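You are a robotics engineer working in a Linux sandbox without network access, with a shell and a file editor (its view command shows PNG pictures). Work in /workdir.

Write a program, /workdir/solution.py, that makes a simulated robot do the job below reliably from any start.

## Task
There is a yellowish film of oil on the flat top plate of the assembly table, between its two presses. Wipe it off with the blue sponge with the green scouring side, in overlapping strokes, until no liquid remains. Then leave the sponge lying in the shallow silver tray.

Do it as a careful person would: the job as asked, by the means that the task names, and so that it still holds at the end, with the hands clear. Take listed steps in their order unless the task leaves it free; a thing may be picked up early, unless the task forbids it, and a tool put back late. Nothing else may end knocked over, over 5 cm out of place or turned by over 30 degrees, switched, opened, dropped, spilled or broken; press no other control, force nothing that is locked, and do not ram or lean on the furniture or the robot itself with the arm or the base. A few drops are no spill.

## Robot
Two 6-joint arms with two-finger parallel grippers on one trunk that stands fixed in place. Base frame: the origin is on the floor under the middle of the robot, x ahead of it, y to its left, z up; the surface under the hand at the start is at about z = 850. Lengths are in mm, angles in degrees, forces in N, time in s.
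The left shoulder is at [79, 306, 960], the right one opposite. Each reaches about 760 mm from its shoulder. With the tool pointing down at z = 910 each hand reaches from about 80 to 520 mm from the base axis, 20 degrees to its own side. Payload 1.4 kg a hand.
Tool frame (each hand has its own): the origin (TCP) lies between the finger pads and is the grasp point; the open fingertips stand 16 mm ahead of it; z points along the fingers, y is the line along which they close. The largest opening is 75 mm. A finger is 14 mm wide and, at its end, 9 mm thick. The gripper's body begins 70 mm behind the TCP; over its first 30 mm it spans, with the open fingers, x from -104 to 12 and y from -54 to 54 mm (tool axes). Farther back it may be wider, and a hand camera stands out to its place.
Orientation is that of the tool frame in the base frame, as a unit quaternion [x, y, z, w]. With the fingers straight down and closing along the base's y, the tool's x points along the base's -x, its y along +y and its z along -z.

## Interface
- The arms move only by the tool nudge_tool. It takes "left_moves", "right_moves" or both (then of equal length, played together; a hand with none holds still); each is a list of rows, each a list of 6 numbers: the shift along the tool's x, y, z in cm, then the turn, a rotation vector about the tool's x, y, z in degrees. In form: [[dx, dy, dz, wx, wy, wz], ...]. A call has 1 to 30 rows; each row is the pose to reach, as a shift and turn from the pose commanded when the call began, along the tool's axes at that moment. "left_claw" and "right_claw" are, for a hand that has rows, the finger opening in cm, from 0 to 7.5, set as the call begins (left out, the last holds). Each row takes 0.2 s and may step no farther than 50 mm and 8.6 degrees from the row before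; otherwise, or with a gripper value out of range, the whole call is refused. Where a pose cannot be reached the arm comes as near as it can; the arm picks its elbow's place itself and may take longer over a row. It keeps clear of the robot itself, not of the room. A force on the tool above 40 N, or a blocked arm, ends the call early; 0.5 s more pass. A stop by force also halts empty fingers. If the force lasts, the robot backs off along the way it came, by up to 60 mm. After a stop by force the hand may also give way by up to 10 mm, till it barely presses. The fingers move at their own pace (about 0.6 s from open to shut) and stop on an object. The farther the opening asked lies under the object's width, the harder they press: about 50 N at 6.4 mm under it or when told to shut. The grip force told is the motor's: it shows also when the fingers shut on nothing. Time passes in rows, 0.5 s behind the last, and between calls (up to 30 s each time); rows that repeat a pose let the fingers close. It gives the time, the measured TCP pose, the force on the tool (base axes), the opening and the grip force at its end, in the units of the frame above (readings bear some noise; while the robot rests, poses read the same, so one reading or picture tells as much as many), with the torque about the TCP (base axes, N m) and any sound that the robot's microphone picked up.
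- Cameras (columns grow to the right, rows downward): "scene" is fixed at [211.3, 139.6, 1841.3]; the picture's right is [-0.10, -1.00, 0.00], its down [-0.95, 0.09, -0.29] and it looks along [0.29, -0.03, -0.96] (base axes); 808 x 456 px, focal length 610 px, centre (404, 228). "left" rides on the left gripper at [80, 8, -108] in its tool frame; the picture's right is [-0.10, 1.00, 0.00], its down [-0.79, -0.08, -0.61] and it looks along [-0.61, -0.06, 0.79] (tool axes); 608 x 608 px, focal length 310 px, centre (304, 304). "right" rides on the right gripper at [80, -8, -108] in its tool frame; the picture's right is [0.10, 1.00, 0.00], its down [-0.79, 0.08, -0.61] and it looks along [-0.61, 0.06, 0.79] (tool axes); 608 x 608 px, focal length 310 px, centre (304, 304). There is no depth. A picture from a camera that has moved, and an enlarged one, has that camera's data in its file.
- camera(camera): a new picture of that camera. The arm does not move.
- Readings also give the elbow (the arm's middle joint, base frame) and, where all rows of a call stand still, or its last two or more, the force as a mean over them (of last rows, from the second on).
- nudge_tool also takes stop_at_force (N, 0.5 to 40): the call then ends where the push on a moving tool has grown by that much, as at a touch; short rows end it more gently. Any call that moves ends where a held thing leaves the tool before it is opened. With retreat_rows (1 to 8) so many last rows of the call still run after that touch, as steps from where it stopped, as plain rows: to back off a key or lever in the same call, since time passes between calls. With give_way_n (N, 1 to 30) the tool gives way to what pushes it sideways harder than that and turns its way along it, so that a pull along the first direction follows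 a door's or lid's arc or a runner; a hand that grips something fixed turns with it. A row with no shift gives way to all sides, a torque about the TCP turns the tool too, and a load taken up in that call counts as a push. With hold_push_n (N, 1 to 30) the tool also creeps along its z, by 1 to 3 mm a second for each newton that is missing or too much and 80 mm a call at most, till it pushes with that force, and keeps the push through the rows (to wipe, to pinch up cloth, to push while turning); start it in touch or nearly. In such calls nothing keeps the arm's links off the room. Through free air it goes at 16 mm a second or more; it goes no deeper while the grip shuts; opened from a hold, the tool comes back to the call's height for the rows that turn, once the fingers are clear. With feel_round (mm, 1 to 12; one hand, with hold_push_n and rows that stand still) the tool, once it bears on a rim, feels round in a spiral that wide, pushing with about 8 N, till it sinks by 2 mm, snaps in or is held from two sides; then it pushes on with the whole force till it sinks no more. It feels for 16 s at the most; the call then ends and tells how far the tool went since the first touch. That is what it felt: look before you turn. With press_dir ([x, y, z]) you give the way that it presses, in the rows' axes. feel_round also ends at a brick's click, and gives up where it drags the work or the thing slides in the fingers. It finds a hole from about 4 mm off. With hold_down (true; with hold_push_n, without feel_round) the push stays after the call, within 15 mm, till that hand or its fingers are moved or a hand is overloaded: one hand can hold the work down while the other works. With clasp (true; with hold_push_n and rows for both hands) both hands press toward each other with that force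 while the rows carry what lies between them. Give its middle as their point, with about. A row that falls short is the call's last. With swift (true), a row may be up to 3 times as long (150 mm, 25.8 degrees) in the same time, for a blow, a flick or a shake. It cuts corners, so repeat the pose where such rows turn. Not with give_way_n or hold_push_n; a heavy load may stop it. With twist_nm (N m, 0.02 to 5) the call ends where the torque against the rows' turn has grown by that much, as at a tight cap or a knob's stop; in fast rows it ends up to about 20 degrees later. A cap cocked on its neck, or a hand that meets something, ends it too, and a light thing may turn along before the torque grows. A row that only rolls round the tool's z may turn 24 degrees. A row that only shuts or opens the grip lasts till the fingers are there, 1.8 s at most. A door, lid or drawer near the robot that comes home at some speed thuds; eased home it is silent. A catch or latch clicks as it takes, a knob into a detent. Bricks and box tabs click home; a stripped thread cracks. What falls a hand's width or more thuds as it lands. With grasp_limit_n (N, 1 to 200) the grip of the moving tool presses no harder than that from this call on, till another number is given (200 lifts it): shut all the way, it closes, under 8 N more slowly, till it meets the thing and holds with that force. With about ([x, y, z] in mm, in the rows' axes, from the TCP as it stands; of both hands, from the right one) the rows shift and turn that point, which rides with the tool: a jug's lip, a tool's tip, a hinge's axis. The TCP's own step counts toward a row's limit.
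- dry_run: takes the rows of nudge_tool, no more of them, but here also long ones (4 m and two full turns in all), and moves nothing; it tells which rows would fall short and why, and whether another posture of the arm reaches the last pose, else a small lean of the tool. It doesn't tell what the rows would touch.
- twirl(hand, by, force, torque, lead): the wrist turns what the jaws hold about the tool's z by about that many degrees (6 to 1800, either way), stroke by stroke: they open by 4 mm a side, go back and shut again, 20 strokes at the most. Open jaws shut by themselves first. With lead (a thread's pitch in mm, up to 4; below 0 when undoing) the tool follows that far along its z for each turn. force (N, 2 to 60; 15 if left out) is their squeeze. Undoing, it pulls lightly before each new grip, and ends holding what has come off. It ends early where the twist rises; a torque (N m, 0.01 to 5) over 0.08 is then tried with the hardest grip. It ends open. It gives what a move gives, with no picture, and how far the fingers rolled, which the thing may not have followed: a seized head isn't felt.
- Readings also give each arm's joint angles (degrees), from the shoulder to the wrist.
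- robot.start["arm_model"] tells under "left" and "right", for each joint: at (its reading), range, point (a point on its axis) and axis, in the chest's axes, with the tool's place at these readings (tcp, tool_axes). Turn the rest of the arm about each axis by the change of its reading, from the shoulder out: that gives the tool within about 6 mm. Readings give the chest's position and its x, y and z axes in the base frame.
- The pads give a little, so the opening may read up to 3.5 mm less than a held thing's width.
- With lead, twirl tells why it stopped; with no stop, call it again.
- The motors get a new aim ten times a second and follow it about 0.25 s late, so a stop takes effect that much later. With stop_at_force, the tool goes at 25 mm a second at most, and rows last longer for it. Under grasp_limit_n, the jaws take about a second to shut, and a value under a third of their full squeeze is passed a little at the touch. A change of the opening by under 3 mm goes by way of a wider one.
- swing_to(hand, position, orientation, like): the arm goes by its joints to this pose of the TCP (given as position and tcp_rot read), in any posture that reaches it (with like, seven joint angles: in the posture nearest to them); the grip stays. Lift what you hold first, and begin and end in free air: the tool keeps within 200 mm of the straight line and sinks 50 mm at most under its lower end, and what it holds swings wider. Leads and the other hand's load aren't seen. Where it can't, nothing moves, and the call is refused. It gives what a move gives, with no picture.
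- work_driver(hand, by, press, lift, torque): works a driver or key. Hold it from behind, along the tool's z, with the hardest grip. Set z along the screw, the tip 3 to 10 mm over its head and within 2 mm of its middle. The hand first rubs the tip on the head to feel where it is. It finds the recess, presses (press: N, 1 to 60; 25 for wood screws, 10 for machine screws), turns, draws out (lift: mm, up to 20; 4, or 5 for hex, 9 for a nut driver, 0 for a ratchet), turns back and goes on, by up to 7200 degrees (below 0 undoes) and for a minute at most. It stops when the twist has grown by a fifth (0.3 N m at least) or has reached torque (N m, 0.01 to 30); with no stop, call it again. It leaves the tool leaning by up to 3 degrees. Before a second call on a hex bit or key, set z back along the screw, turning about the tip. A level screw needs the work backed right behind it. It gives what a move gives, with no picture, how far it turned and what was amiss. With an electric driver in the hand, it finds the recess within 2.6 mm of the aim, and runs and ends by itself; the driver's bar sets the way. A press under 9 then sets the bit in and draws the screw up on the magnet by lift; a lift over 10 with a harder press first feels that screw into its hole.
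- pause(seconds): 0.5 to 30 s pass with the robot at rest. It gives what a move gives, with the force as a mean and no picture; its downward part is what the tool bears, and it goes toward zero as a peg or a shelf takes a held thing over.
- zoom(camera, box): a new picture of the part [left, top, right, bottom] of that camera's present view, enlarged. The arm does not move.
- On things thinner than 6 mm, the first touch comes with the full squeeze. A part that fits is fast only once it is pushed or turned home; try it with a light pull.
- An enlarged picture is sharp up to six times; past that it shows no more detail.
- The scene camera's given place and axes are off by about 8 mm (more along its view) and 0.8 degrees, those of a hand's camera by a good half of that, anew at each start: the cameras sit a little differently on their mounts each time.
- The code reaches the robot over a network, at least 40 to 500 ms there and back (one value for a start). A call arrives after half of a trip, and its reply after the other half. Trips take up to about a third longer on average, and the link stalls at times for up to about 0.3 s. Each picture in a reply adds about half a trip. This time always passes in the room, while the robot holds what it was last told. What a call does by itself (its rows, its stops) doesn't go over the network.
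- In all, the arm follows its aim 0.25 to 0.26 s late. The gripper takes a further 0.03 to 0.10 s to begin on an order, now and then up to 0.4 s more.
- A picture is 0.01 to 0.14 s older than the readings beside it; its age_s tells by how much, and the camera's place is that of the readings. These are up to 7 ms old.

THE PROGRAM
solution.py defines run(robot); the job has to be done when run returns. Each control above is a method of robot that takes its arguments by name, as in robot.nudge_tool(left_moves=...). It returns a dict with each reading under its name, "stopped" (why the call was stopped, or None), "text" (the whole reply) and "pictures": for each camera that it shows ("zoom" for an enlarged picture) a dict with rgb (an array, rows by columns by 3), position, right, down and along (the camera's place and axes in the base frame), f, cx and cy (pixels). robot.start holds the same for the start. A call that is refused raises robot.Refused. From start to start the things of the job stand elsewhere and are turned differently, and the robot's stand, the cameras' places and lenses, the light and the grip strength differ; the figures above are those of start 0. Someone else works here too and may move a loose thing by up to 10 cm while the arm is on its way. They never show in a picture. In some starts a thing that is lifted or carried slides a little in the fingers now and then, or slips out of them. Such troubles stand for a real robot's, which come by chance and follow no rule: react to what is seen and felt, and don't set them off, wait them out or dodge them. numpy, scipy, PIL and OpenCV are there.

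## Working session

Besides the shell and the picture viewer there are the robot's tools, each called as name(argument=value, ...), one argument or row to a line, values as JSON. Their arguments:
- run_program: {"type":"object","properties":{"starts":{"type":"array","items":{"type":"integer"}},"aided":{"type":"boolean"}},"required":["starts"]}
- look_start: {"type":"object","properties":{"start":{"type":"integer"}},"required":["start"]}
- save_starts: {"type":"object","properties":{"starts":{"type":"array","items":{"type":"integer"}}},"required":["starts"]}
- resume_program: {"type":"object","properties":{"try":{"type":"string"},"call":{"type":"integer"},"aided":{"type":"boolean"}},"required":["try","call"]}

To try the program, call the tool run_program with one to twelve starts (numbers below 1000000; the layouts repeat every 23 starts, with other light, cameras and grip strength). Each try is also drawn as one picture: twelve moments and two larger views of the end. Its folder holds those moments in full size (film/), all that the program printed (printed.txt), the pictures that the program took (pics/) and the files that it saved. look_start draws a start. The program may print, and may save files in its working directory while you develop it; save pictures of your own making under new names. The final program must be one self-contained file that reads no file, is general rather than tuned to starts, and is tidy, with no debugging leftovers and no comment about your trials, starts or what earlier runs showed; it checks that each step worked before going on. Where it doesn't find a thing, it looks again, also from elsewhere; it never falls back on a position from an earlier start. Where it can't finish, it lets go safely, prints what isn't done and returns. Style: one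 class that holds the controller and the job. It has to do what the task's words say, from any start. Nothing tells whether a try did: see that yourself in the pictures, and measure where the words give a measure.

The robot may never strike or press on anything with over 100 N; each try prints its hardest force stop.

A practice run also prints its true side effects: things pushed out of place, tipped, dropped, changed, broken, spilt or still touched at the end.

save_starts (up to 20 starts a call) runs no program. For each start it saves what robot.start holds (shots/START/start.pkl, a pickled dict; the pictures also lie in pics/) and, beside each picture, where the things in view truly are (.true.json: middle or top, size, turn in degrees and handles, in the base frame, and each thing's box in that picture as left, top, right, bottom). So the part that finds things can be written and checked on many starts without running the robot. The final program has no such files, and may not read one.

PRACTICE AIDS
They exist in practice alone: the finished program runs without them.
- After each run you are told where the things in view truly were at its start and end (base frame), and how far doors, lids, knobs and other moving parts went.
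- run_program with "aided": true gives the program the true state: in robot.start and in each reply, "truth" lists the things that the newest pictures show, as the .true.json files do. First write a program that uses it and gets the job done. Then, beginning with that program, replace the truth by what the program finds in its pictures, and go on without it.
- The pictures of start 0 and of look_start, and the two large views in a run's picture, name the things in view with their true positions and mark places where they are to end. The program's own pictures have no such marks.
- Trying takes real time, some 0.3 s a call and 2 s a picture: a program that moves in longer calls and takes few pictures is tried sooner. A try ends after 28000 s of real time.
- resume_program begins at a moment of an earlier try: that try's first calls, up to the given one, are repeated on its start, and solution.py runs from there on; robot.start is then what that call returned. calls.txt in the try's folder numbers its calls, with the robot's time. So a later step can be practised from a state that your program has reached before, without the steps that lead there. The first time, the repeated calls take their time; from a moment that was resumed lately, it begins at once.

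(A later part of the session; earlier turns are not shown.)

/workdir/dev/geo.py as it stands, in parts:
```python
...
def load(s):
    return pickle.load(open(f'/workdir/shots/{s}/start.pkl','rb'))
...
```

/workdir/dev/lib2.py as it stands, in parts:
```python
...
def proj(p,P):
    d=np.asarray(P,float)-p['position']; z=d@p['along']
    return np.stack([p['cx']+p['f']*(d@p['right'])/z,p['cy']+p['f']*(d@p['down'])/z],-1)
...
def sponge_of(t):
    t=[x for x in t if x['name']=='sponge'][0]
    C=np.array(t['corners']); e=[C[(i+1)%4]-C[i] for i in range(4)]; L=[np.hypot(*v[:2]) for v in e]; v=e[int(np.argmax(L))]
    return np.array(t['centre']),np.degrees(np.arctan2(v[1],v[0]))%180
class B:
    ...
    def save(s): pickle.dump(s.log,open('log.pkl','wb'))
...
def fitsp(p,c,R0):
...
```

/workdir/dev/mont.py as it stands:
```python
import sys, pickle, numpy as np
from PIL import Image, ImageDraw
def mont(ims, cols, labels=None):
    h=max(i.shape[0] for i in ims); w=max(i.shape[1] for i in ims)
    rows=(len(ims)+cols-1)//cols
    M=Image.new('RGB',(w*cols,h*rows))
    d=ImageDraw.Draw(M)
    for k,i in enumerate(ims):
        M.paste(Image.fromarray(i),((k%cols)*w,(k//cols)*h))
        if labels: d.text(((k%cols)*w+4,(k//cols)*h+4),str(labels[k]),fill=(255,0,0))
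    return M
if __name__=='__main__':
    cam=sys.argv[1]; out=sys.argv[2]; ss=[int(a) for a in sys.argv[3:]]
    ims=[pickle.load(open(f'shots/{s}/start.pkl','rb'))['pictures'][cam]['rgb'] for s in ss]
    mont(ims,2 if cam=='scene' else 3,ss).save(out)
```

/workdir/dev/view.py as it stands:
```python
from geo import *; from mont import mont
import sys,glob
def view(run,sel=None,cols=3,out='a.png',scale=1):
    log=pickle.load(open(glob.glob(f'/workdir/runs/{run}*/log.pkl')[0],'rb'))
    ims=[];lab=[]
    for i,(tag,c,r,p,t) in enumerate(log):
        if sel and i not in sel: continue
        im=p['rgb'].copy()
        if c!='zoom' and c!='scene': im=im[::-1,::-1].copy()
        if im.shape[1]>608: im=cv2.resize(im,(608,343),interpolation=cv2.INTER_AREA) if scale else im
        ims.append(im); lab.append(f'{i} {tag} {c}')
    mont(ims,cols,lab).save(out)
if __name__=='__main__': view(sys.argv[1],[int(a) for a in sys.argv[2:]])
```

run_program(
  starts=[12],
  aided=true,
)

```text
start 12: the program ran to its end; ended at 18 s after 20 calls; force stops 0; side effects: sponge was laid on the spill, not wiped over it; picture: runs/009_start12/film.png
truly, at the start (base frame, mm): sponge middle [566.0, 61.0, 866.0]; weighing tray top [676.0, -123.0, 854.0], turned 37.0 degrees; weighing tray middle [676.0, -123.0, 858.0], turned 37.0 degrees; right press ram middle [778.0, -286.0, 948.0], slid to 0.0 (shut 0.0, open 50.0)
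truly, at the end (base frame, mm): sponge middle [520.0, 38.0, 866.0]; weighing tray top [676.0, -123.0, 854.0], turned 37.0 degrees; weighing tray middle [676.0, -123.0, 858.0], turned 37.0 degrees; left press ram middle [795.0, 180.0, 950.0], slid to 0.0 (shut 0.0, open 50.0); right press ram middle [778.0, -286.0, 948.0], slid to 0.0 (shut 0.0, open 50.0)
truly, parts that move: right press ram slides from 0 (shut) to 50 (open) mm: 0 at the start, 0 to 0 on the way, 0 at the end; left press ram slides from 0 (shut) to 50 (open) mm: 0 at the start, 0 to 0 on the way, 0 at the end
.5 0.3] F [3.2, 1.9, 0.6] open 74.9 0.1  lag [ 0.21 -0.67  0.19  0.22  0.43  0.37] ([566.0, 61.0, 866.0], 882.0) []
swing    t2.8 [526.6  48.2 934. ] err [-1.8  0.9  3. ] [0.6 0.1 0.3] F [0.0, -0.7, 0.8] open 74.9 0.1  lag [-0.02  0.71 -0.61  0.25  0.56 -0.18] ([566.0, 61.0, 866.0], 882.0) []
   cam [  79.3  -12.6 -113.5] [  80.1   -7.9 -107.9] [0.7 1. ]
   fit [ 2.6 -1.2 -2.9  2.1  1.4 -1. ] rms 0.3
move     t4.6 [561.2  58.1 910.6] err [-1.7  0.4  5.5] [ 0.1 -0.6  0.1] F [0.1, 0.6, 0.4] open 36.0 0.1  lag [-0.17  1.09 -1.05  0.38 -0.26  0.26] ([566.0, 61.0, 866.0], 882.0) []
settle   t5.6 [563.2  58.5 905.2] err [-1.4  1.1  5.6] [ 0.  -0.4  0.4] F [-3.6, -2.5, 0.2] open 36.0 0.1  lag [-0.18  0.77 -0.39  0.   -0.06  0.33] ([566.0, 61.0, 866.0], 882.0) []
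move     t6.7 [566.3  59.7 895.9] err [ 1.7  2.3 11.3] [ 0.6 -1.2  0.3] F [0.4, -0.2, 1.7] open 36.0 0.1  lag [-0.08  0.88  0.23  0.17 -0.06  0.33] ([567.0, 61.0, 866.0], 882.0) []
      (array([567.,  61., 866.]), np.float64(104.8083770390424))
move     t8.0 [570.1  62.5 893. ] err [ 5.5  5.1 20.4] [ 1.5 -2.4  0.2] F [6.5, 5.9, 3.5] open 36.0 0.2  lag [-0.08  1.34  0.78  0.75 -0.06  0.23] ([570.0, 64.0, 866.0], 884.0) []
      (array([570.,  64., 866.]), np.float64(104.03624346792647))
move     t9.1 [572.4  64.2 890.9] err [ 7.8  6.8 26.3] [ 2.  -3.1  0.2] F [-0.2, 0.8, 4.5] open 36.0 0.0  lag [-0.08  1.57  1.11  1.01 -0.06  0.23] ([572.0, 65.0, 866.0], 885.0) []
      (array([572.,  65., 866.]), np.float64(104.19109654902398))
move     t11.3 [536.6  48.6 891.8] err [22.  11.2 27.2] [ 3.8 -5.4 -0.2] F [8.5, 5.9, 1.8] open 36.0 0.1  lag [ 0.48  0.51  1.73  4.38 -0.05  0.39] ([542.0, 49.0, 866.0], 883.0) []
      (array([542.,  49., 866.]), np.float64(104.03624346792648))
move     t13.4 [528.5  43.  891.4] err [13.9  5.6 26.8] [ 2.7 -4.4 -0.4] F [-3.9, -5.3, 1.8] open 36.0 0.1  lag [ 0.26  2.05  0.14  3.02 -1.03  0.46] ([531.0, 42.0, 866.0], 882.0) []
      (array([531.,  42., 866.]), np.float64(72.57013718233216))
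move     t16.0 [532.3  46.5 890.8] err [17.7  9.1 26.2] [ 2.9 -5.  -1.2] F [3.1, 1.8, 3.1] open 36.0 0.1  lag [ 0.    1.02  1.2   3.53 -1.25 -0.39] ([536.0, 47.0, 866.0], 883.0) []
      (array([536.,  47., 866.]), np.float64(112.61986494804043))
move     t17.9 [513.5  34.3 901.4] err [ -1.1  -3.1 -13.2] [-0.9  0.9 -0.7] F [-0.9, -0.4, -2.7] open 36.0 0.2  lag [ 0.   -1.07 -0.7   0.41 -0.65 -0.39] ([520.0, 38.0, 866.0], 882.0) []
      (array([520.,  38., 866.]), np.float64(118.55962047831983))
```

```bash
cd /workdir/dev; python3 view.py 009
```

```text
(no output)
```

View /workdir/dev/a.png

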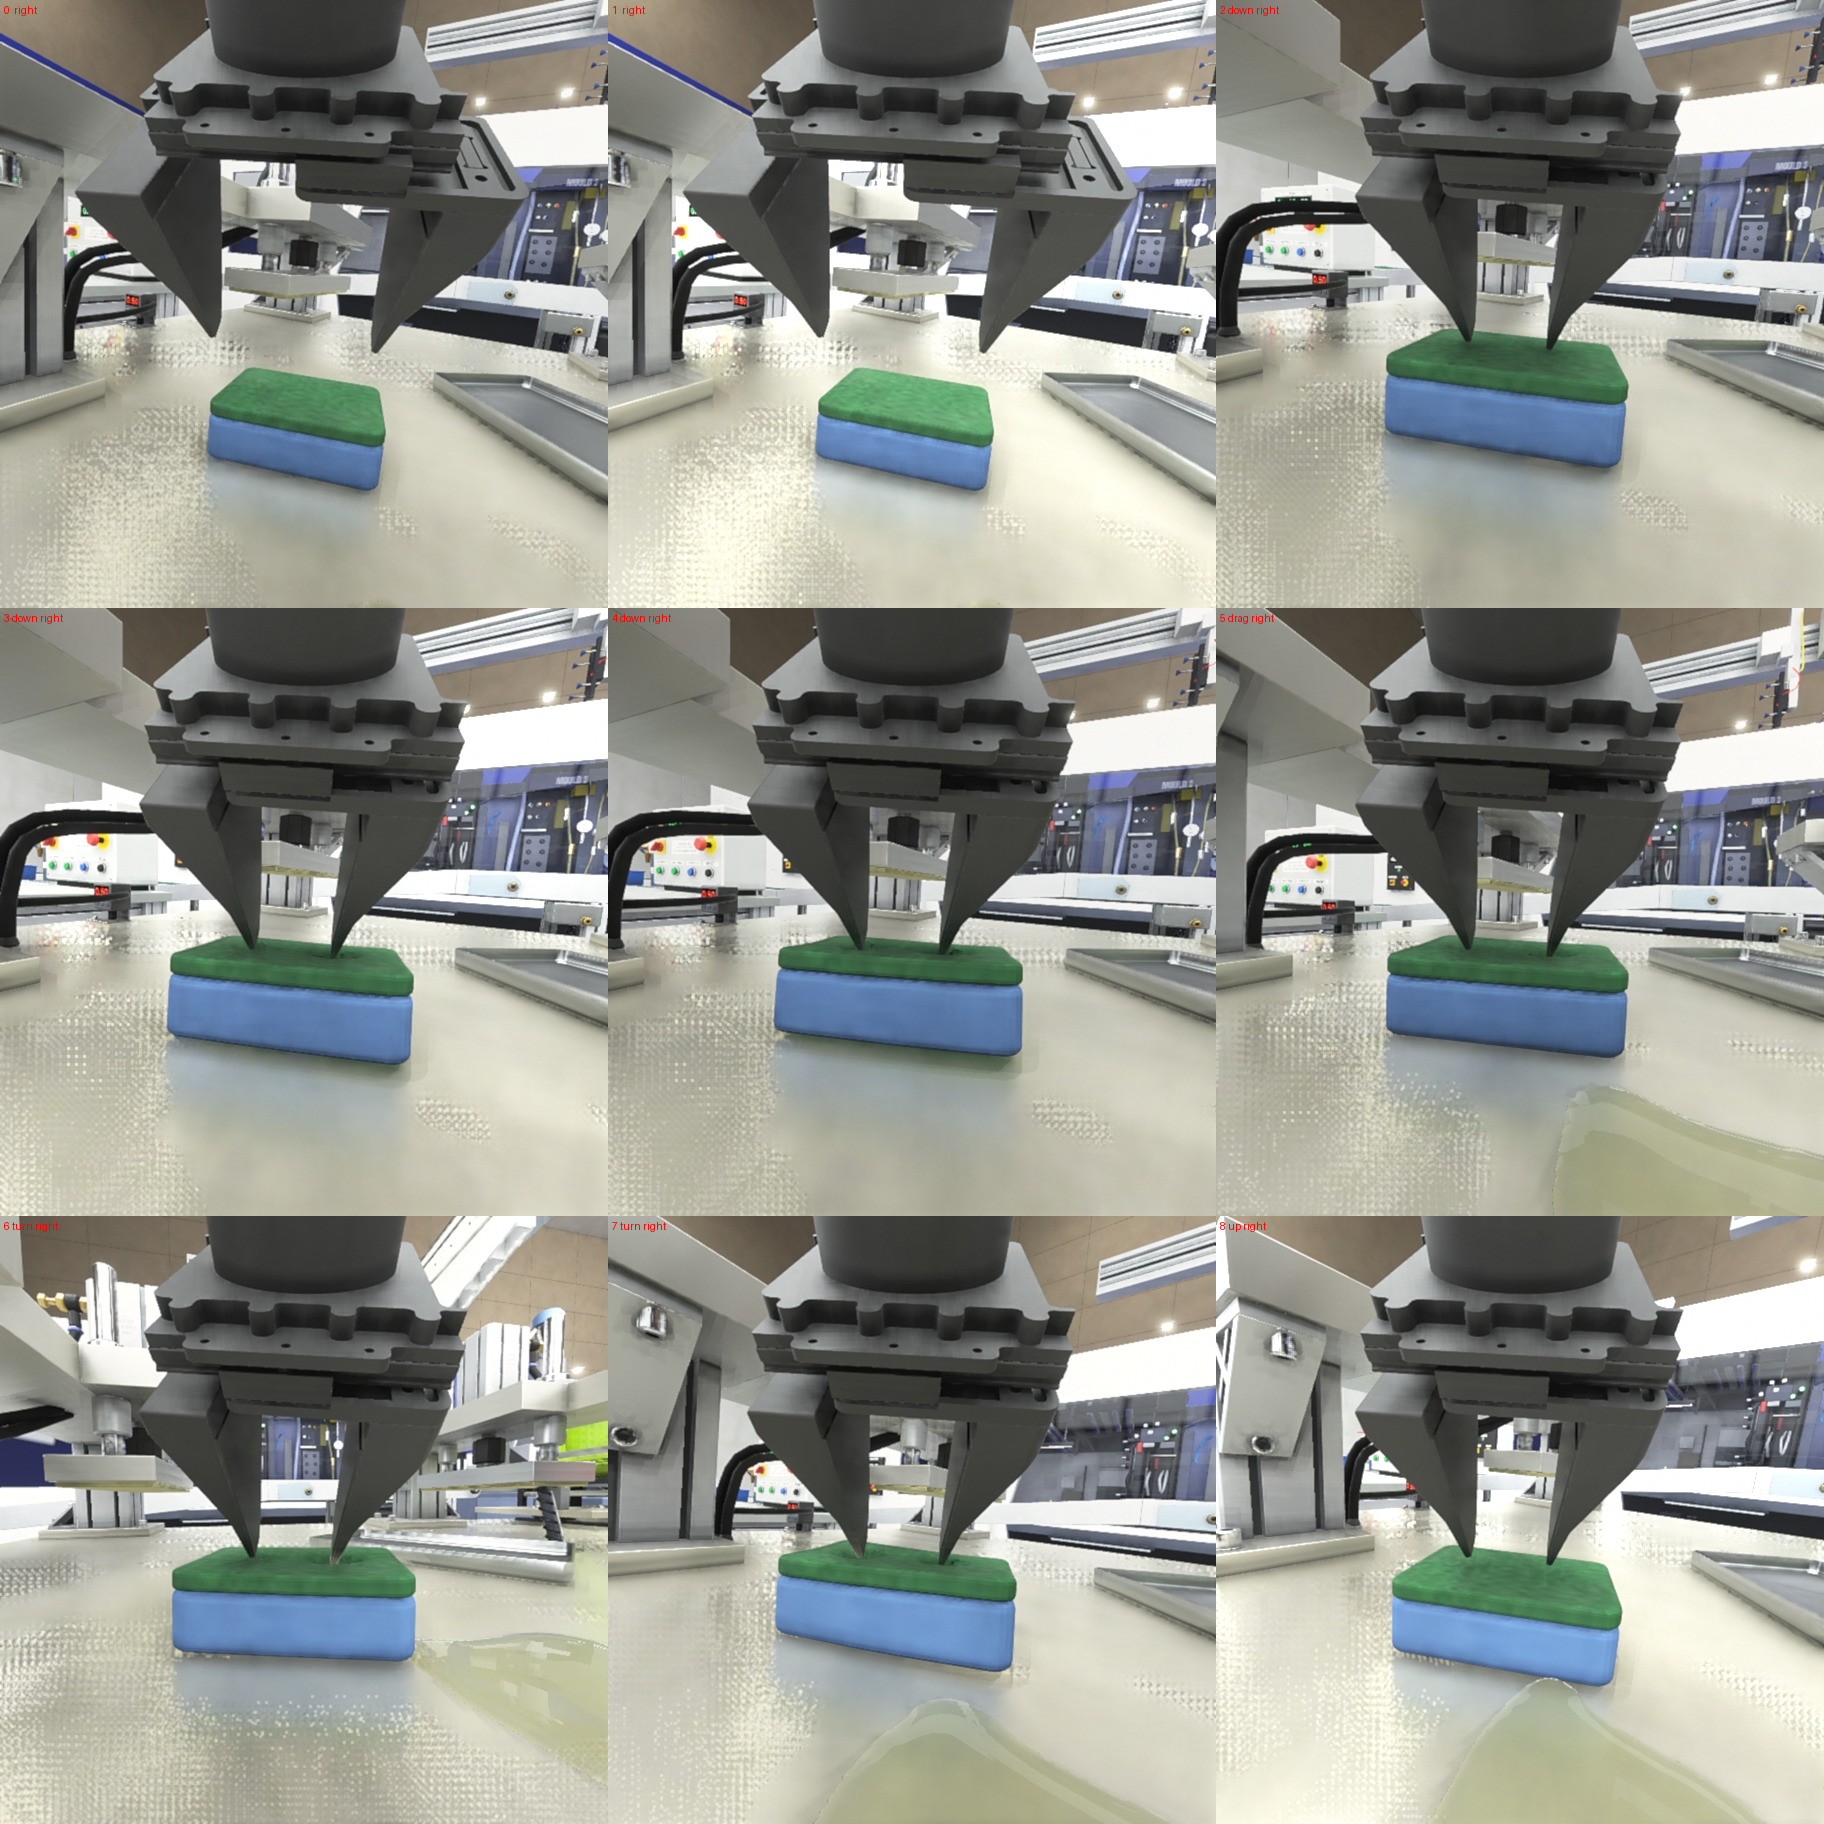

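```bash
cd /workdir/dev; cat > ovl.py <<'E'
from lib2 import *
from mont import mont
BOX=np.array([[443,547,153,321,1012,1040],[455,535,230,312,860,1012],[455,495,170,230,950,1012],[433,548,201,358,850,862],[547,921,183,321,1012,1040],[660,905,114,183,1012,1040],[660,905,114,240,925,950],
 [449,556,-404,-234,1012,1040],[460,540,-400,-320,860,1012],[408,523,-423,-256,850,862],[556,931,-365,-275,1012,1040],[660,885,-275,-218,1012,1040],[660,885,-350,-218,925,950]],float)
def draw(im,p,k):
    for b in BOX:
        V=np.array([[x,y,z] for x in b[:2] for y in b[2:4] for z in b[4:]])
        for i in range(8):
            for j in range(i):
                if bin(i^j).count('1')==1:
                    P=V[i]+np.linspace(0,1,20)[:,None]*(V[j]-V[i]); P=P[(P-p['position'])@p['along']>30]
                    if len(P)>1: cv2.polylines(im,[(proj(p,P)*k).astype(np.int32)],False,(255,0,0),1)
ims=[]
for run,idx in(('006_start0',[1,4]),('009_start12',[0,6])):
    log=pickle.load(open(f'../runs/{run}/log.pkl','rb'))
    for i in idx:
        l=log[i]; p=dict(l[3]); c,yaw=sponge_of(l[4]); S=Rot.from_euler('z',yaw,degrees=True).as_matrix()
        c1,S1=fitsp(p,c,S); E=S@S1.T
        p['position']=c+E@(p['position']-c1)
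        for k in('right','down','along'): p[k]=E@p[k]
        im=cv2.resize(p['rgb'],None,fx=1.7,fy=1.7,interpolation=cv2.INTER_CUBIC); draw(im,p,1.7); ims.append(im[::-1,::-1][120:720].copy())
mont(ims,2).save('a.png')
E
python3 ovl.py
```

```text
   fit [-8.  -1.3  6.9 -0.   1.7  1.3] rms 0.26
   fit [-7.3 -0.8  5.2  0.   1.3  1.7] rms 0.25
   fit [ 4.1  4.3 -7.4  2.1  1.5 -1. ] rms 0.29
   fit [ 6.4  3.2 -6.6  2.   0.6 -1.3] rms 0.46
```

View /workdir/dev/a.png

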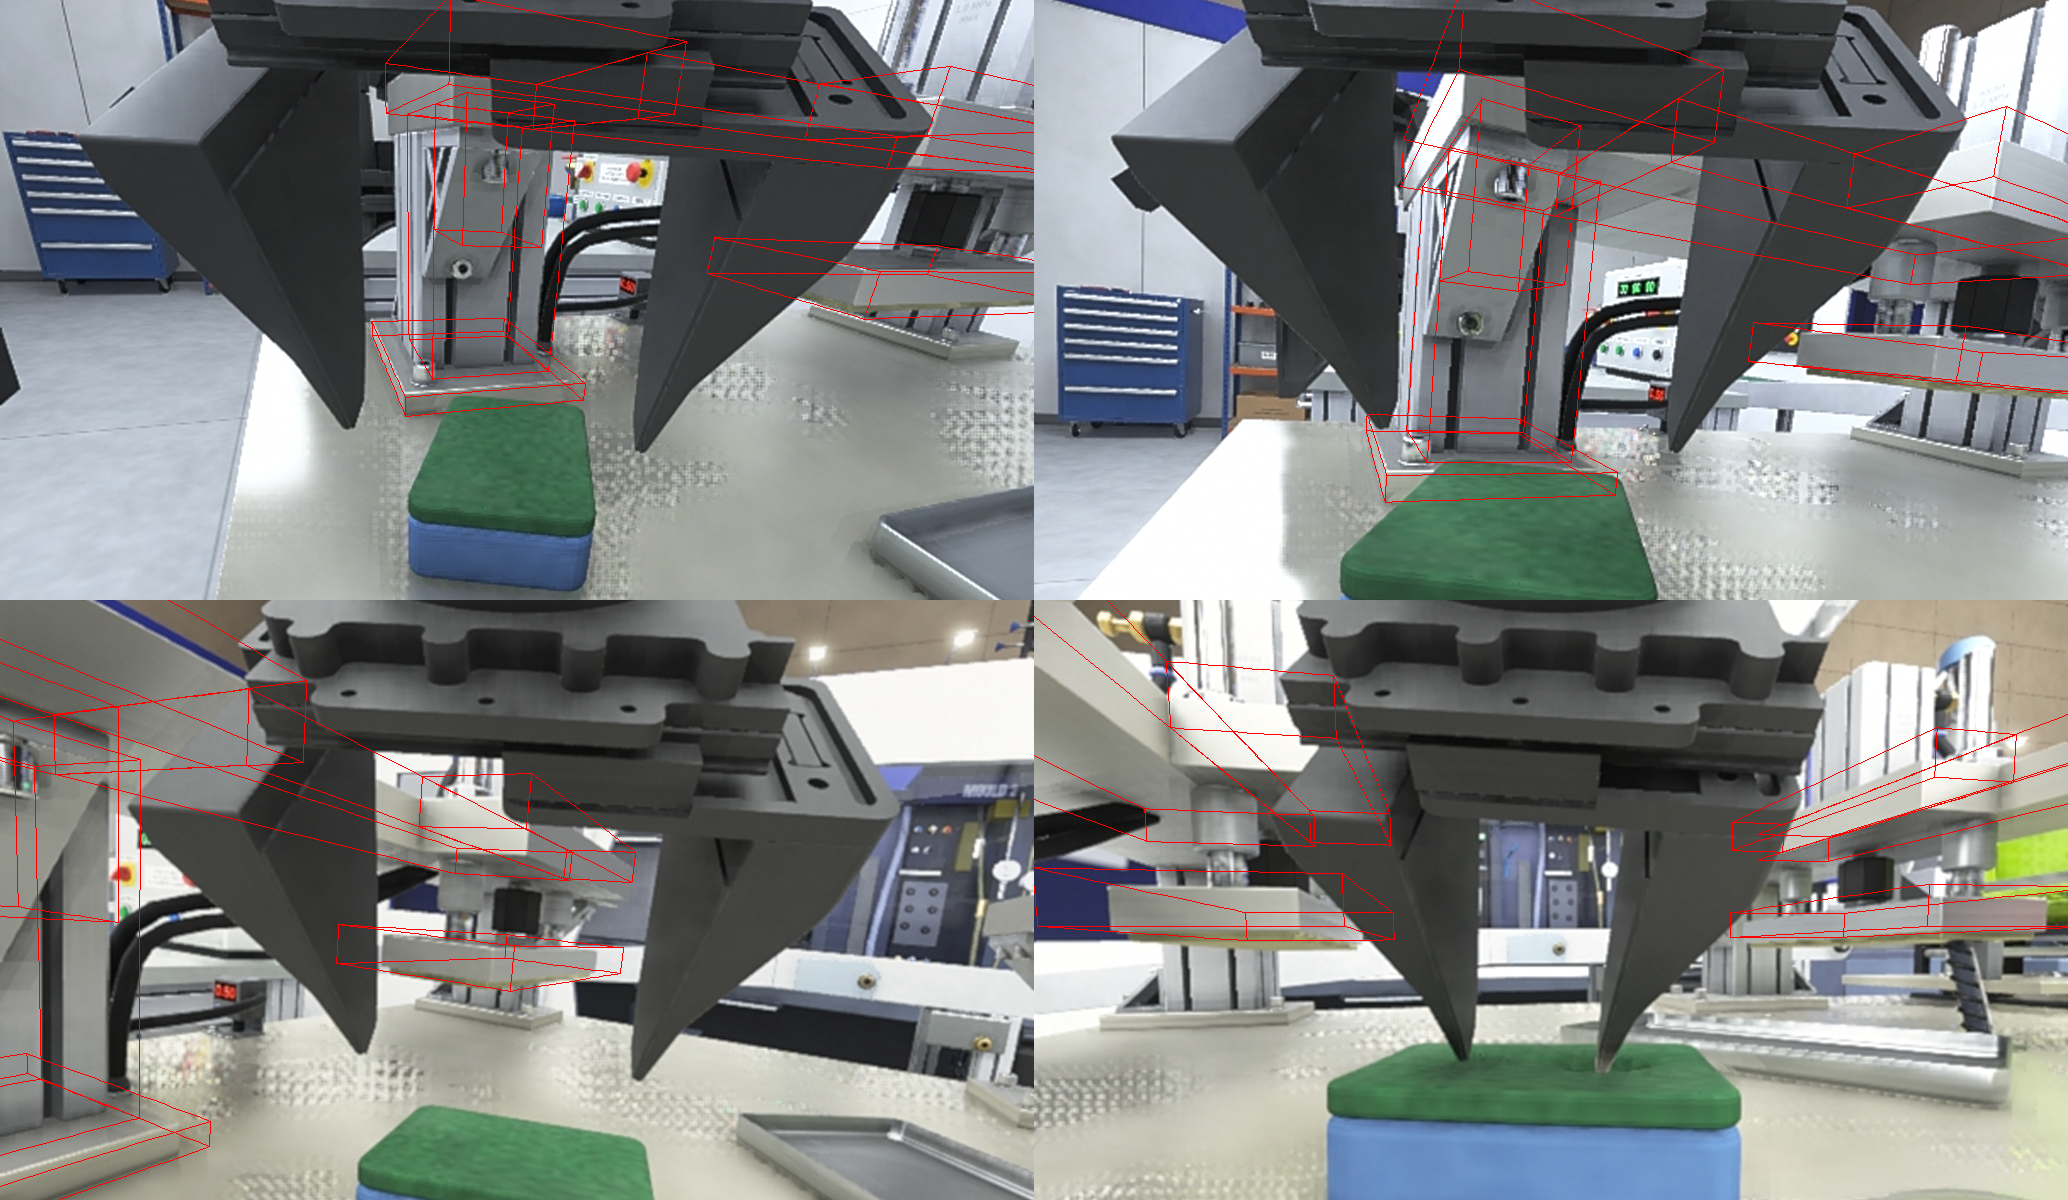

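```bash
cd /workdir; ls; ls dev runs; cat dev/geo.py dev/kin.py
```

```text
dev
pics
runs
shots
solution.py
start0
dev:
a.png
b.png
ba.py
ba2.py
cams.pkl
enh.py
enum1.py
enum2.py
fit.py
geo.py
kin.py
lib1.py
lib2.py
m1040.png
m862.png
mont.py
mos.py
o0.png
o1.png
ovl.py
t.py
tips.py
tr.pkl
view.py

runs:
003_start0
005_start4
006_start0
007_start0
008_start0
009_start12
import numpy as np, cv2, pickle, json
def proj(p,P):
    d=np.asarray(P,float)-p['position']
    z=d@p['along']
    return np.stack([p['cx']+p['f']*(d@p['right'])/z,p['cy']+p['f']*(d@p['down'])/z],-1)
def back(p,uv,z):
    uv=np.asarray(uv,float)
    r=p['along']+((uv[...,0:1]-p['cx'])*p['right']+(uv[...,1:2]-p['cy'])*p['down'])/p['f']
    return p['position']+r*((z-p['position'][2])/r[...,2:3])
def ortho(p,z,x0=250,x1=950,y0=-550,y1=400,res=1.5):
    xs=np.arange(x1,x0,-res); ys=np.arange(y1,y0,-res)
    X,Y=np.meshgrid(xs,ys,indexing='ij')
    uv=proj(p,np.stack([X,Y,np.full_like(X,z)],-1)).astype(np.float32)
    return cv2.remap(p['rgb'],uv[...,0]-.5,uv[...,1]-.5,cv2.INTER_LINEAR)
def load(s):
    return pickle.load(open(f'/workdir/shots/{s}/start.pkl','rb'))
def truth(s):
    return json.load(open(f'/workdir/shots/{s}/pics/000_scene.true.json'))['things']
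OFF={0:(0,0),1:(-50,0),2:(0,-150),3:(0,50),4:(-50,0),5:(-50,-100),6:(0,-50),7:(50,0),8:(-50,-100),9:(-50,0),10:(50,0),11:(100,-50),12:(0,0),13:(-50,0),14:(50,50),15:(0,-50),16:(0,50),17:(0,-50),18:(50,-50),19:(0,0),20:(-50,100),21:(0,-50),22:(50,50)}
def off(s): return np.array([*OFF[s%23],0.])
from PIL import Image
def pic(path):
    path=path.replace('.png','')
    p=json.load(open(path+'.json'))
    for k in('position','right','down','along'): p[k]=np.array(p[k])
    p['rgb']=np.array(Image.open(path+'.png').convert('RGB'))
    return p
TRAY={0: (650.0, -79.0, 88.0), 1: (658.0, -46.0, -131.0), 2: (768.0, -217.0, 97.0), 3: (597.0, -77.0, 89.0), 4: (666.0, -73.0, -86.0), 5: (716.0, -63.0, 8.0), 6: (716.0, -147.0, -87.0), 7: (651.0, -141.0, -86.0), 8: (726.0, -138.0, -64.0), 9: (624.0, -132.0, 97.0), 10: (701.0, -157.0, -128.0), 11: (759.0, -186.0, -109.0), 12: (676.0, -123.0, 37.0), 13: (675.0, -93.0, -122.0), 14: (721.0, 137.0, 9.0), 15: (696.0, 27.0, -105.0), 16: (712.0, 22.0, 151.0), 17: (701.0, 45.0, 147.0), 18: (748.0, -134.0, -162.0), 19: (654.0, -48.0, -47.0), 20: (678.0, 0.0, 172.0), 21: (759.0, -167.0, -59.0), 22: (707.0, 74.0, -103.0)}
def sponge_of(t):
    t=[x for x in t if x['name']=='sponge'][0]
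    C=np.array(t['corners']); e=[C[(i+1)%4]-C[i] for i in range(4)]; L=[np.hypot(*v[:2]) for v in e]; v=e[int(np.argmax(L))]
    return np.array(t['centre']),np.degrees(np.arctan2(v[1],v[0]))%180
import numpy as np
from scipy.spatial.transform import Rotation as Rot
def ori(az,tilt,side=0.):
    az,tilt,side=np.broadcast_arrays(*[np.radians(np.asarray(a,float)) for a in(az,tilt,side)])
    R=Rot.from_euler('ZXY',np.stack([az,side,np.pi-tilt],-1).reshape(-1,3)).as_matrix()
    return R.reshape(az.shape+(3,3))
L1,L2,L3,WR=264.0,252.1,74.1,np.array([-44.,0,-166.3])
LO=np.array([-148,-88,16,-88,2,-118.]);HI=np.array([173,118,175,88,178,118.])
def ik(hand,p,R):
    sg=1 if hand=='left' else -1
    base=np.array([60,300*sg,960.])
    W=p+R@WR
    d=W-base; a=np.arctan2(d[...,1],d[...,0])
    e=np.stack([np.cos(a),np.sin(a),0*a],-1); n=np.stack([-np.sin(a),np.cos(a),0*a],-1); up=np.array([0,0,1.])
    z=R[...,2]
    pitch=np.arctan2((z*e).sum(-1),z[...,2])%(2*np.pi)
    q5=np.arcsin(np.clip((z*n).sum(-1),-1,1))
    dd=np.sin(pitch)[...,None]*e+np.cos(pitch)[...,None]*up
    m=np.cross(dd,n)   # J5 axis, outward for a hand that points down
    J4=W-L3*dd; S=base+20*e
    v=J4-S; r=(v*e).sum(-1); h=v[...,2]; D=np.hypot(r,h)
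    c=(D*D-L1*L1-L2*L2)/(2*L1*L2)
    bend=np.arccos(np.clip(c,-1,1))
    q2=np.arctan2(r,h)-np.arctan2(L2*np.sin(bend),L1+L2*np.cos(bend))
    q3=bend+np.radians(13.77)
    q4=pitch-q2-q3
    x=R[...,0]
    q6=np.arctan2((np.cross(-m,x)*z).sum(-1),-(m*x).sum(-1))
    q=np.degrees(np.stack([-sg*a,q2,q3,q4,np.pi/2+sg*q5,-sg*q6],-1))
    E=S+L1*(np.sin(q2)[...,None]*e+np.cos(q2)[...,None]*up)
    return q,D,dict(S=S,E=E,J4=J4,W=W,m=m,n=n)
if __name__=='__main__':
    from geo import *
    for s in(0,3,9,20):
        d=load(s)
        for h in('left','right'):
            q,D,k=ik(h,np.array(d[h+'_position']),Rot.from_quat(d[h+'_tcp_rot']).as_matrix())
            print(q.round(1),d[h+'_joint angles'],k['E'].round(),d[h+'_elbow'])
    for r,_ in pickle.load(open('../runs/005_start4/log.pkl','rb')):
        h='right';q,D,k=ik(h,np.array(r[h+'_position']),Rot.from_quat(r[h+'_tcp_rot']).as_matrix()); print(q.round(1),r[h+'_joint angles'],k['m'].round(2))
    print(ori(45,35).round(2), (Rot.from_euler('z',45,degrees=True)*Rot.from_euler('y',-35,degrees=True)*Rot.from_quat([0,1,0,0])).as_matrix().round(2))
    import glob
    TR={}
    for s in range(52):
        for f in glob.glob(f'../shots/{s}/pics/*.true.json'):
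            for t in json.load(open(f))['things']:
                if t['name']=='weighing tray' and 'top' in t: TR[s%23]=(t['top'][0],t['top'][1],t['yaw'])
    print(TR,len(TR))
```

```bash
cd /workdir; cat dev/enum1.py dev/enum2.py dev/fit.py dev/tips.py
```

```text
from geo import *; from kin import *
BOX=np.array([[440,544,153,321,1005,1040],[440,545,195,330,850,1040],[430,545,201,358,850,875],[544,918,183,321,1005,1040],[657,902,114,240,925,1040],[680,880,135,240,1040,1150],
 [446,553,-404,-234,1005,1040],[430,530,-410,-285,850,1040],[405,520,-423,-256,850,875],[553,928,-365,-275,1005,1040],[657,882,-365,-218,925,1040],[665,880,-330,-245,1040,1150]],float)
BOX[:,:2]+=3
HAND=np.array([(0,s*42,8,8) for s in(-1,1)]+[(x,s*62,-56,14) for x in(0,-45,-92) for s in(-1,1)]+[(-25,s*50,-20,12) for s in(-1,1)]+[(x,s*40,-76,14) for x in(0,-45,-92) for s in(-1,1)]+[(-85,0,-98,16)]+[(-44,0,z,31) for z in(-110,-140,-170)]+[(92,0,-124,16),(45,0,-124,6)],float)
def clear(hand,p,R,o):
    q,D,k=ik(hand,p,R)
    pts=p[...,None,:]+np.einsum('...ij,kj->...ki',R,HAND[:,:3]); rad=list(HAND[:,3])
    u=k['J4']-k['E']
    ex=[(k['W']+45*k['m'],36),(k['W']+75*k['m'],36),(k['J4'],42),((k['J4']+k['W'])/2+35*k['m'],36)]+[(k['E']+f*u,38) for f in(.4,.6,.8)]
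    pts=np.concatenate([pts,np.stack([e[0] for e in ex],-2)],-2); rad=np.array(rad+[e[1] for e in ex])
    pp=(pts-o)[...,None,:]
    d=np.linalg.norm(np.maximum(np.maximum(BOX[:,0::2]-pp,pp-BOX[:,1::2]),0),axis=-1).min(-1)-rad
    jm=np.minimum(q-LO,HI-q); jm[...,2]=q[...,2]-13.77-10
    return d.min(-1),jm.min(-1),(pts[...,2]-rad)[...,2:].min(-1)-850
if __name__=='__main__':
  tilts=np.arange(-20,47,5)
  for s in range(23):
    c,yaw=sponge_of(truth(s)); o=off(s)
    print('layout',s,'sponge',c[:2],round(yaw),'tray',TRAY[s],'off',o[:2])
    for hand in('right','left'):
        def row(P,A):
            out=''
            for t in tilts:
                R=ori(A,t); d,j,g=clear(hand,P,R,o)
                ok=(j>2)&(g>10)
                out+='%4d'%min(99,d[ok].max()) if ok.any() else '   .'
            return out
        A=np.array([yaw,yaw+180]*3); of=np.repeat([0,-10,-20],2)
        P=c+of[:,None]*np.stack([np.cos(np.radians(A)),np.sin(np.radians(A)),0*A],-1)+[0,0,4]
        g=row(P,A)
        tx,ty,tw=TRAY[s]; PP=[];AA=[]
        for a in np.arange(-90,91,10):
            r=np.radians(a-tw); hx=47.5*abs(np.cos(r))+32.5*abs(np.sin(r)); hy=47.5*abs(np.sin(r))+32.5*abs(np.cos(r))
            mx=110-hx-10; my=55-hy-8
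            if my<0: continue
            for u in np.linspace(-mx,mx,7):
                for v in(-my,0,my):
                    w=np.radians(tw); PP.append([tx+u*np.cos(w)-v*np.sin(w)-10*np.cos(np.radians(a)),ty+u*np.sin(w)+v*np.cos(w)-10*np.sin(np.radians(a)),880]); AA.append(a)
        print('  ',hand[0],g,' |',row(np.array(PP),np.array(AA))[32:])
from enum1 import *
import itertools,sys
CORN=np.array([[x,y,-16] for x in(-44.7,44.7) for y in(-29.7,29.7)])
tg=float(sys.argv[1]); dd=float(sys.argv[2]); TM=float(sys.argv[3])
for s in range(23):
    o=off(s); tx,ty,tw=TRAY[s]; w=np.radians(tw); ax=np.array([[np.cos(w),np.sin(w)],[-np.sin(w),np.cos(w)]])
    line='%2d '%s
    for hand in('right','left'):
        G=np.array(list(itertools.product(np.arange(-90,91,5),np.arange(-20,21,5),np.arange(-25,26,5))),float)
        G=G[np.hypot(G[:,1],G[:,2])<=TM]
        a,pt,rl=np.radians(G).T
        S=Rot.from_euler('ZXY',np.stack([a,rl,-pt],-1)).as_matrix()
        c=np.einsum('nij,kj->nki',S,CORN)
        flat=np.einsum('nij,kj->nki',Rot.from_euler('z',a).as_matrix(),CORN)[...,:2]@ax.T
        room=np.array([112,57])-np.abs(flat).max(1)-2.7
        best=None
        for m in(14,12,10,8,6,4,2,0,-3,-6,-10,-15,-20):
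            ok=room[:,1]>=m
            if not ok.any(): continue
            for fu in np.linspace(-1,1,9):
              for fv in(-1,0,1):
                uv=np.stack([fu*(room[ok,0]-max(m,0)-5),fv*(room[ok,1]-m)],-1)
                P=np.c_[[tx,ty]+uv@ax,856-c[ok,:,2].min(1)]
                T=P+S[ok]@np.array([-dd,0,3]); R=S[ok]@ori(0,tg)
                d,j,g=clear(hand,T,R,o)
                f=(d>12)&(j>2)&(g>12)
                if f.any():
                    tl=np.hypot(G[ok,1],G[ok,2]); i=np.argmin(np.where(f,tl,99))
                    if best is None or tl[i]<best[1]: best=(m,tl[i],G[ok][i],d[i],j[i],g[i])
            if best: break
        line+=' | %s '%hand[0]+('m %3d tilt %2d %-18s d %3d j %2d g %2d'%best if best else ' '*50)
    print(line)
from lib1 import *
def slab(L,W,r,e,z0,z1):
    a=np.radians(np.arange(0,91,22.5)); pts=[]
    for z,i in((z0,e),(z0+.3*e,.3*e),(z0+e,0),(z1-e,0),(z1-.3*e,.3*e),(z1,e)):
        for sx in(-1,1):
            for sy in(-1,1):
                pts.append(np.stack([sx*(L/2-r+(r-i)*np.cos(a)),sy*(W/2-r+(r-i)*np.sin(a)),z+0*a],-1))
    return np.concatenate(pts)
def outside(pts,uv):
    h=uv[cv2.convexHull(uv.astype(np.float32),returnPoints=False)[:,0]]
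    e=np.roll(h,-1,0)-h; n=np.stack([e[:,1],-e[:,0]],-1); n/=np.linalg.norm(n,axis=1,keepdims=True)+1e-9
    return (pts@n.T-(h*n).sum(1)).max(1)
def masks(rgb):
    f=cv2.GaussianBlur(rgb.astype(np.float32),(0,0),.8)+4; r,g,b=f[...,0],f[...,1],f[...,2]
    gr=(g-np.maximum(r,b*.85))/g; bl=(b-r)/b
    green=(gr>.17)&(g>b)&(g>1.25*r); blue=(bl>.33)&(b>=g)
    return green,blue
def outlines(rgb):
    green,blue=masks(rgb)
    n,lab,st,_=cv2.connectedComponentsWithStats(green.astype(np.uint8)); k=1+np.argmax(st[1:,4]); G=lab==k
    n,lab=cv2.connectedComponents(cv2.morphologyEx((G|blue).astype(np.uint8),cv2.MORPH_CLOSE,np.ones((3,3)))); A=lab==np.bincount(lab[G]).argmax()
    out=[]
    for m in(G,A):
        c=max(cv2.findContours(m.astype(np.uint8),cv2.RETR_EXTERNAL,cv2.CHAIN_APPROX_NONE)[0],key=len)[:,0]+.5
        out.append(c[::max(1,len(c)//150)])
    return out
if __name__=='__main__':
    log=[l for l in pickle.load(open('../runs/006_start0/log.pkl','rb')) if l[1]=='right']
    O=[outlines(l[3]['rgb']) for l in log]
    c,yaw=sponge_of(log[0][4])
    def res(x):
        W,r,e,zg,H,ins=x[:6]; Gs=slab(95,W,r,e,zg,H); As=np.r_[Gs,slab(95-ins,W-ins,r,e,0,zg)]; out=[]
        for i,(l,o) in enumerate(zip(log,O)):
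            q=x[6+6*i:12+6*i]; R=Rot.from_rotvec(q[3:],degrees=True).as_matrix()@Rot.from_euler('z',yaw,degrees=True).as_matrix()
            for m,pts in zip((Gs,As),o): out.append(outside(pts,proj(l[3],(m-[0,0,16])@R.T+c+q[:3]))+.5)
        return np.concatenate(out)
    r=least_squares(res,np.r_[65,8,2,23,32,0,np.zeros(30)],loss='soft_l1',f_scale=.5,diff_step=None,x_scale=1)
    print(r.x[:6],np.std(r.fun)); print(r.x[6:].reshape(-1,6))
    from mont import mont
    ims=[]
    for l,o in zip(log,O):
        im=cv2.resize(l[3]['rgb'],None,fx=3,fy=3,interpolation=cv2.INTER_CUBIC)
        for pts,col in zip(o,((255,0,0),(255,255,0))):
            for p in pts: cv2.circle(im,(int(p[0]*3),int(p[1]*3)),1,col,-1)
        ims.append(im[270:1000,600:1320])
    mont(ims[::2],3).save('a.png')
import numpy as np, cv2
# outline of the two fingertips in the right hand's picture: row under the apex, left and right edge (px)
TIPS=[((220.,262.),[(1,-2.1,2.1),(3,-4,4.5),(6,-6.4,4.7),(15,-14,5.5),(25,-22.3,5.5),(36,-32.2,4.1)]),
      ((391.,277.),[(1,-3,3),(3,-4,4.6),(6,-5,6.8),(15,-7.8,13.3),(25,-9.3,20.5),(36,-9.4,29)])]
def tips(p,hand):
    g=np.log(cv2.cvtColor(p['rgb'],cv2.COLOR_RGB2GRAY).astype(np.float32)+10)
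    if hand=='left': g=g[:,::-1]
    g=cv2.resize(g,None,fx=2,fy=2); out=[]
    for (u,v),o in TIPS:
        o=np.array(o); rows=np.arange(2,37,2.)
        pts=[(0,0,0,-1)]*5+[(np.interp(r,o[:,0],o[:,k]),r,s,0) for r in rows for k,s in((1,-1),(2,1))]
        W=48
        def win(x,y):
            a,b=int(round(2*(u+x))),int(round(2*(v+y))); return g[b-W:b+W+1,a-W:a+W+1]
        sc=sum(np.tanh((win(x+1.5*nx,y+1.5*ny)-win(x-1.5*nx,y-1.5*ny))/.4) for x,y,nx,ny in pts)/len(pts)
        sc=cv2.GaussianBlur(sc,(0,0),1.5)
        j,i=np.unravel_index(sc.argmax(),sc.shape)
        x=u+(i-W)/2+.25; out.append((x if hand=='right' else 608-x,v+(j-W)/2+.25,sc.max()))
    return np.array(out)
if __name__=='__main__':
    from geo import *
    from scipy.spatial.transform import Rotation as Rot
    np.set_printoptions(precision=1,suppress=True,linewidth=160)
    for h in('right','left'):
        A=[];X=[]
        for s in range(52):
            d=load(s); p=d['pictures'][h]; t=tips(p,h); A.append(t.ravel())
            R=Rot.from_quat(d[h+'_tcp_rot']).as_matrix(); T=np.array(d[h+'_position'])
            q={'position':R.T@(p['position']-T),**{k:R.T@p[k] for k in('right','down','along')},**{k:p[k] for k in('f','cx','cy')}}
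            X.append(back(q,t[:,:2],14).ravel())
        A=np.array(A);X=np.array(X); print(h,A.mean(0),A.std(0),A[:,[2,5]].min(0),(A[:,3:5]-A[:,:2]).std(0)); print(X.mean(0),X.std(0),(X[:,3:5]-X[:,:2]).std(0))
```

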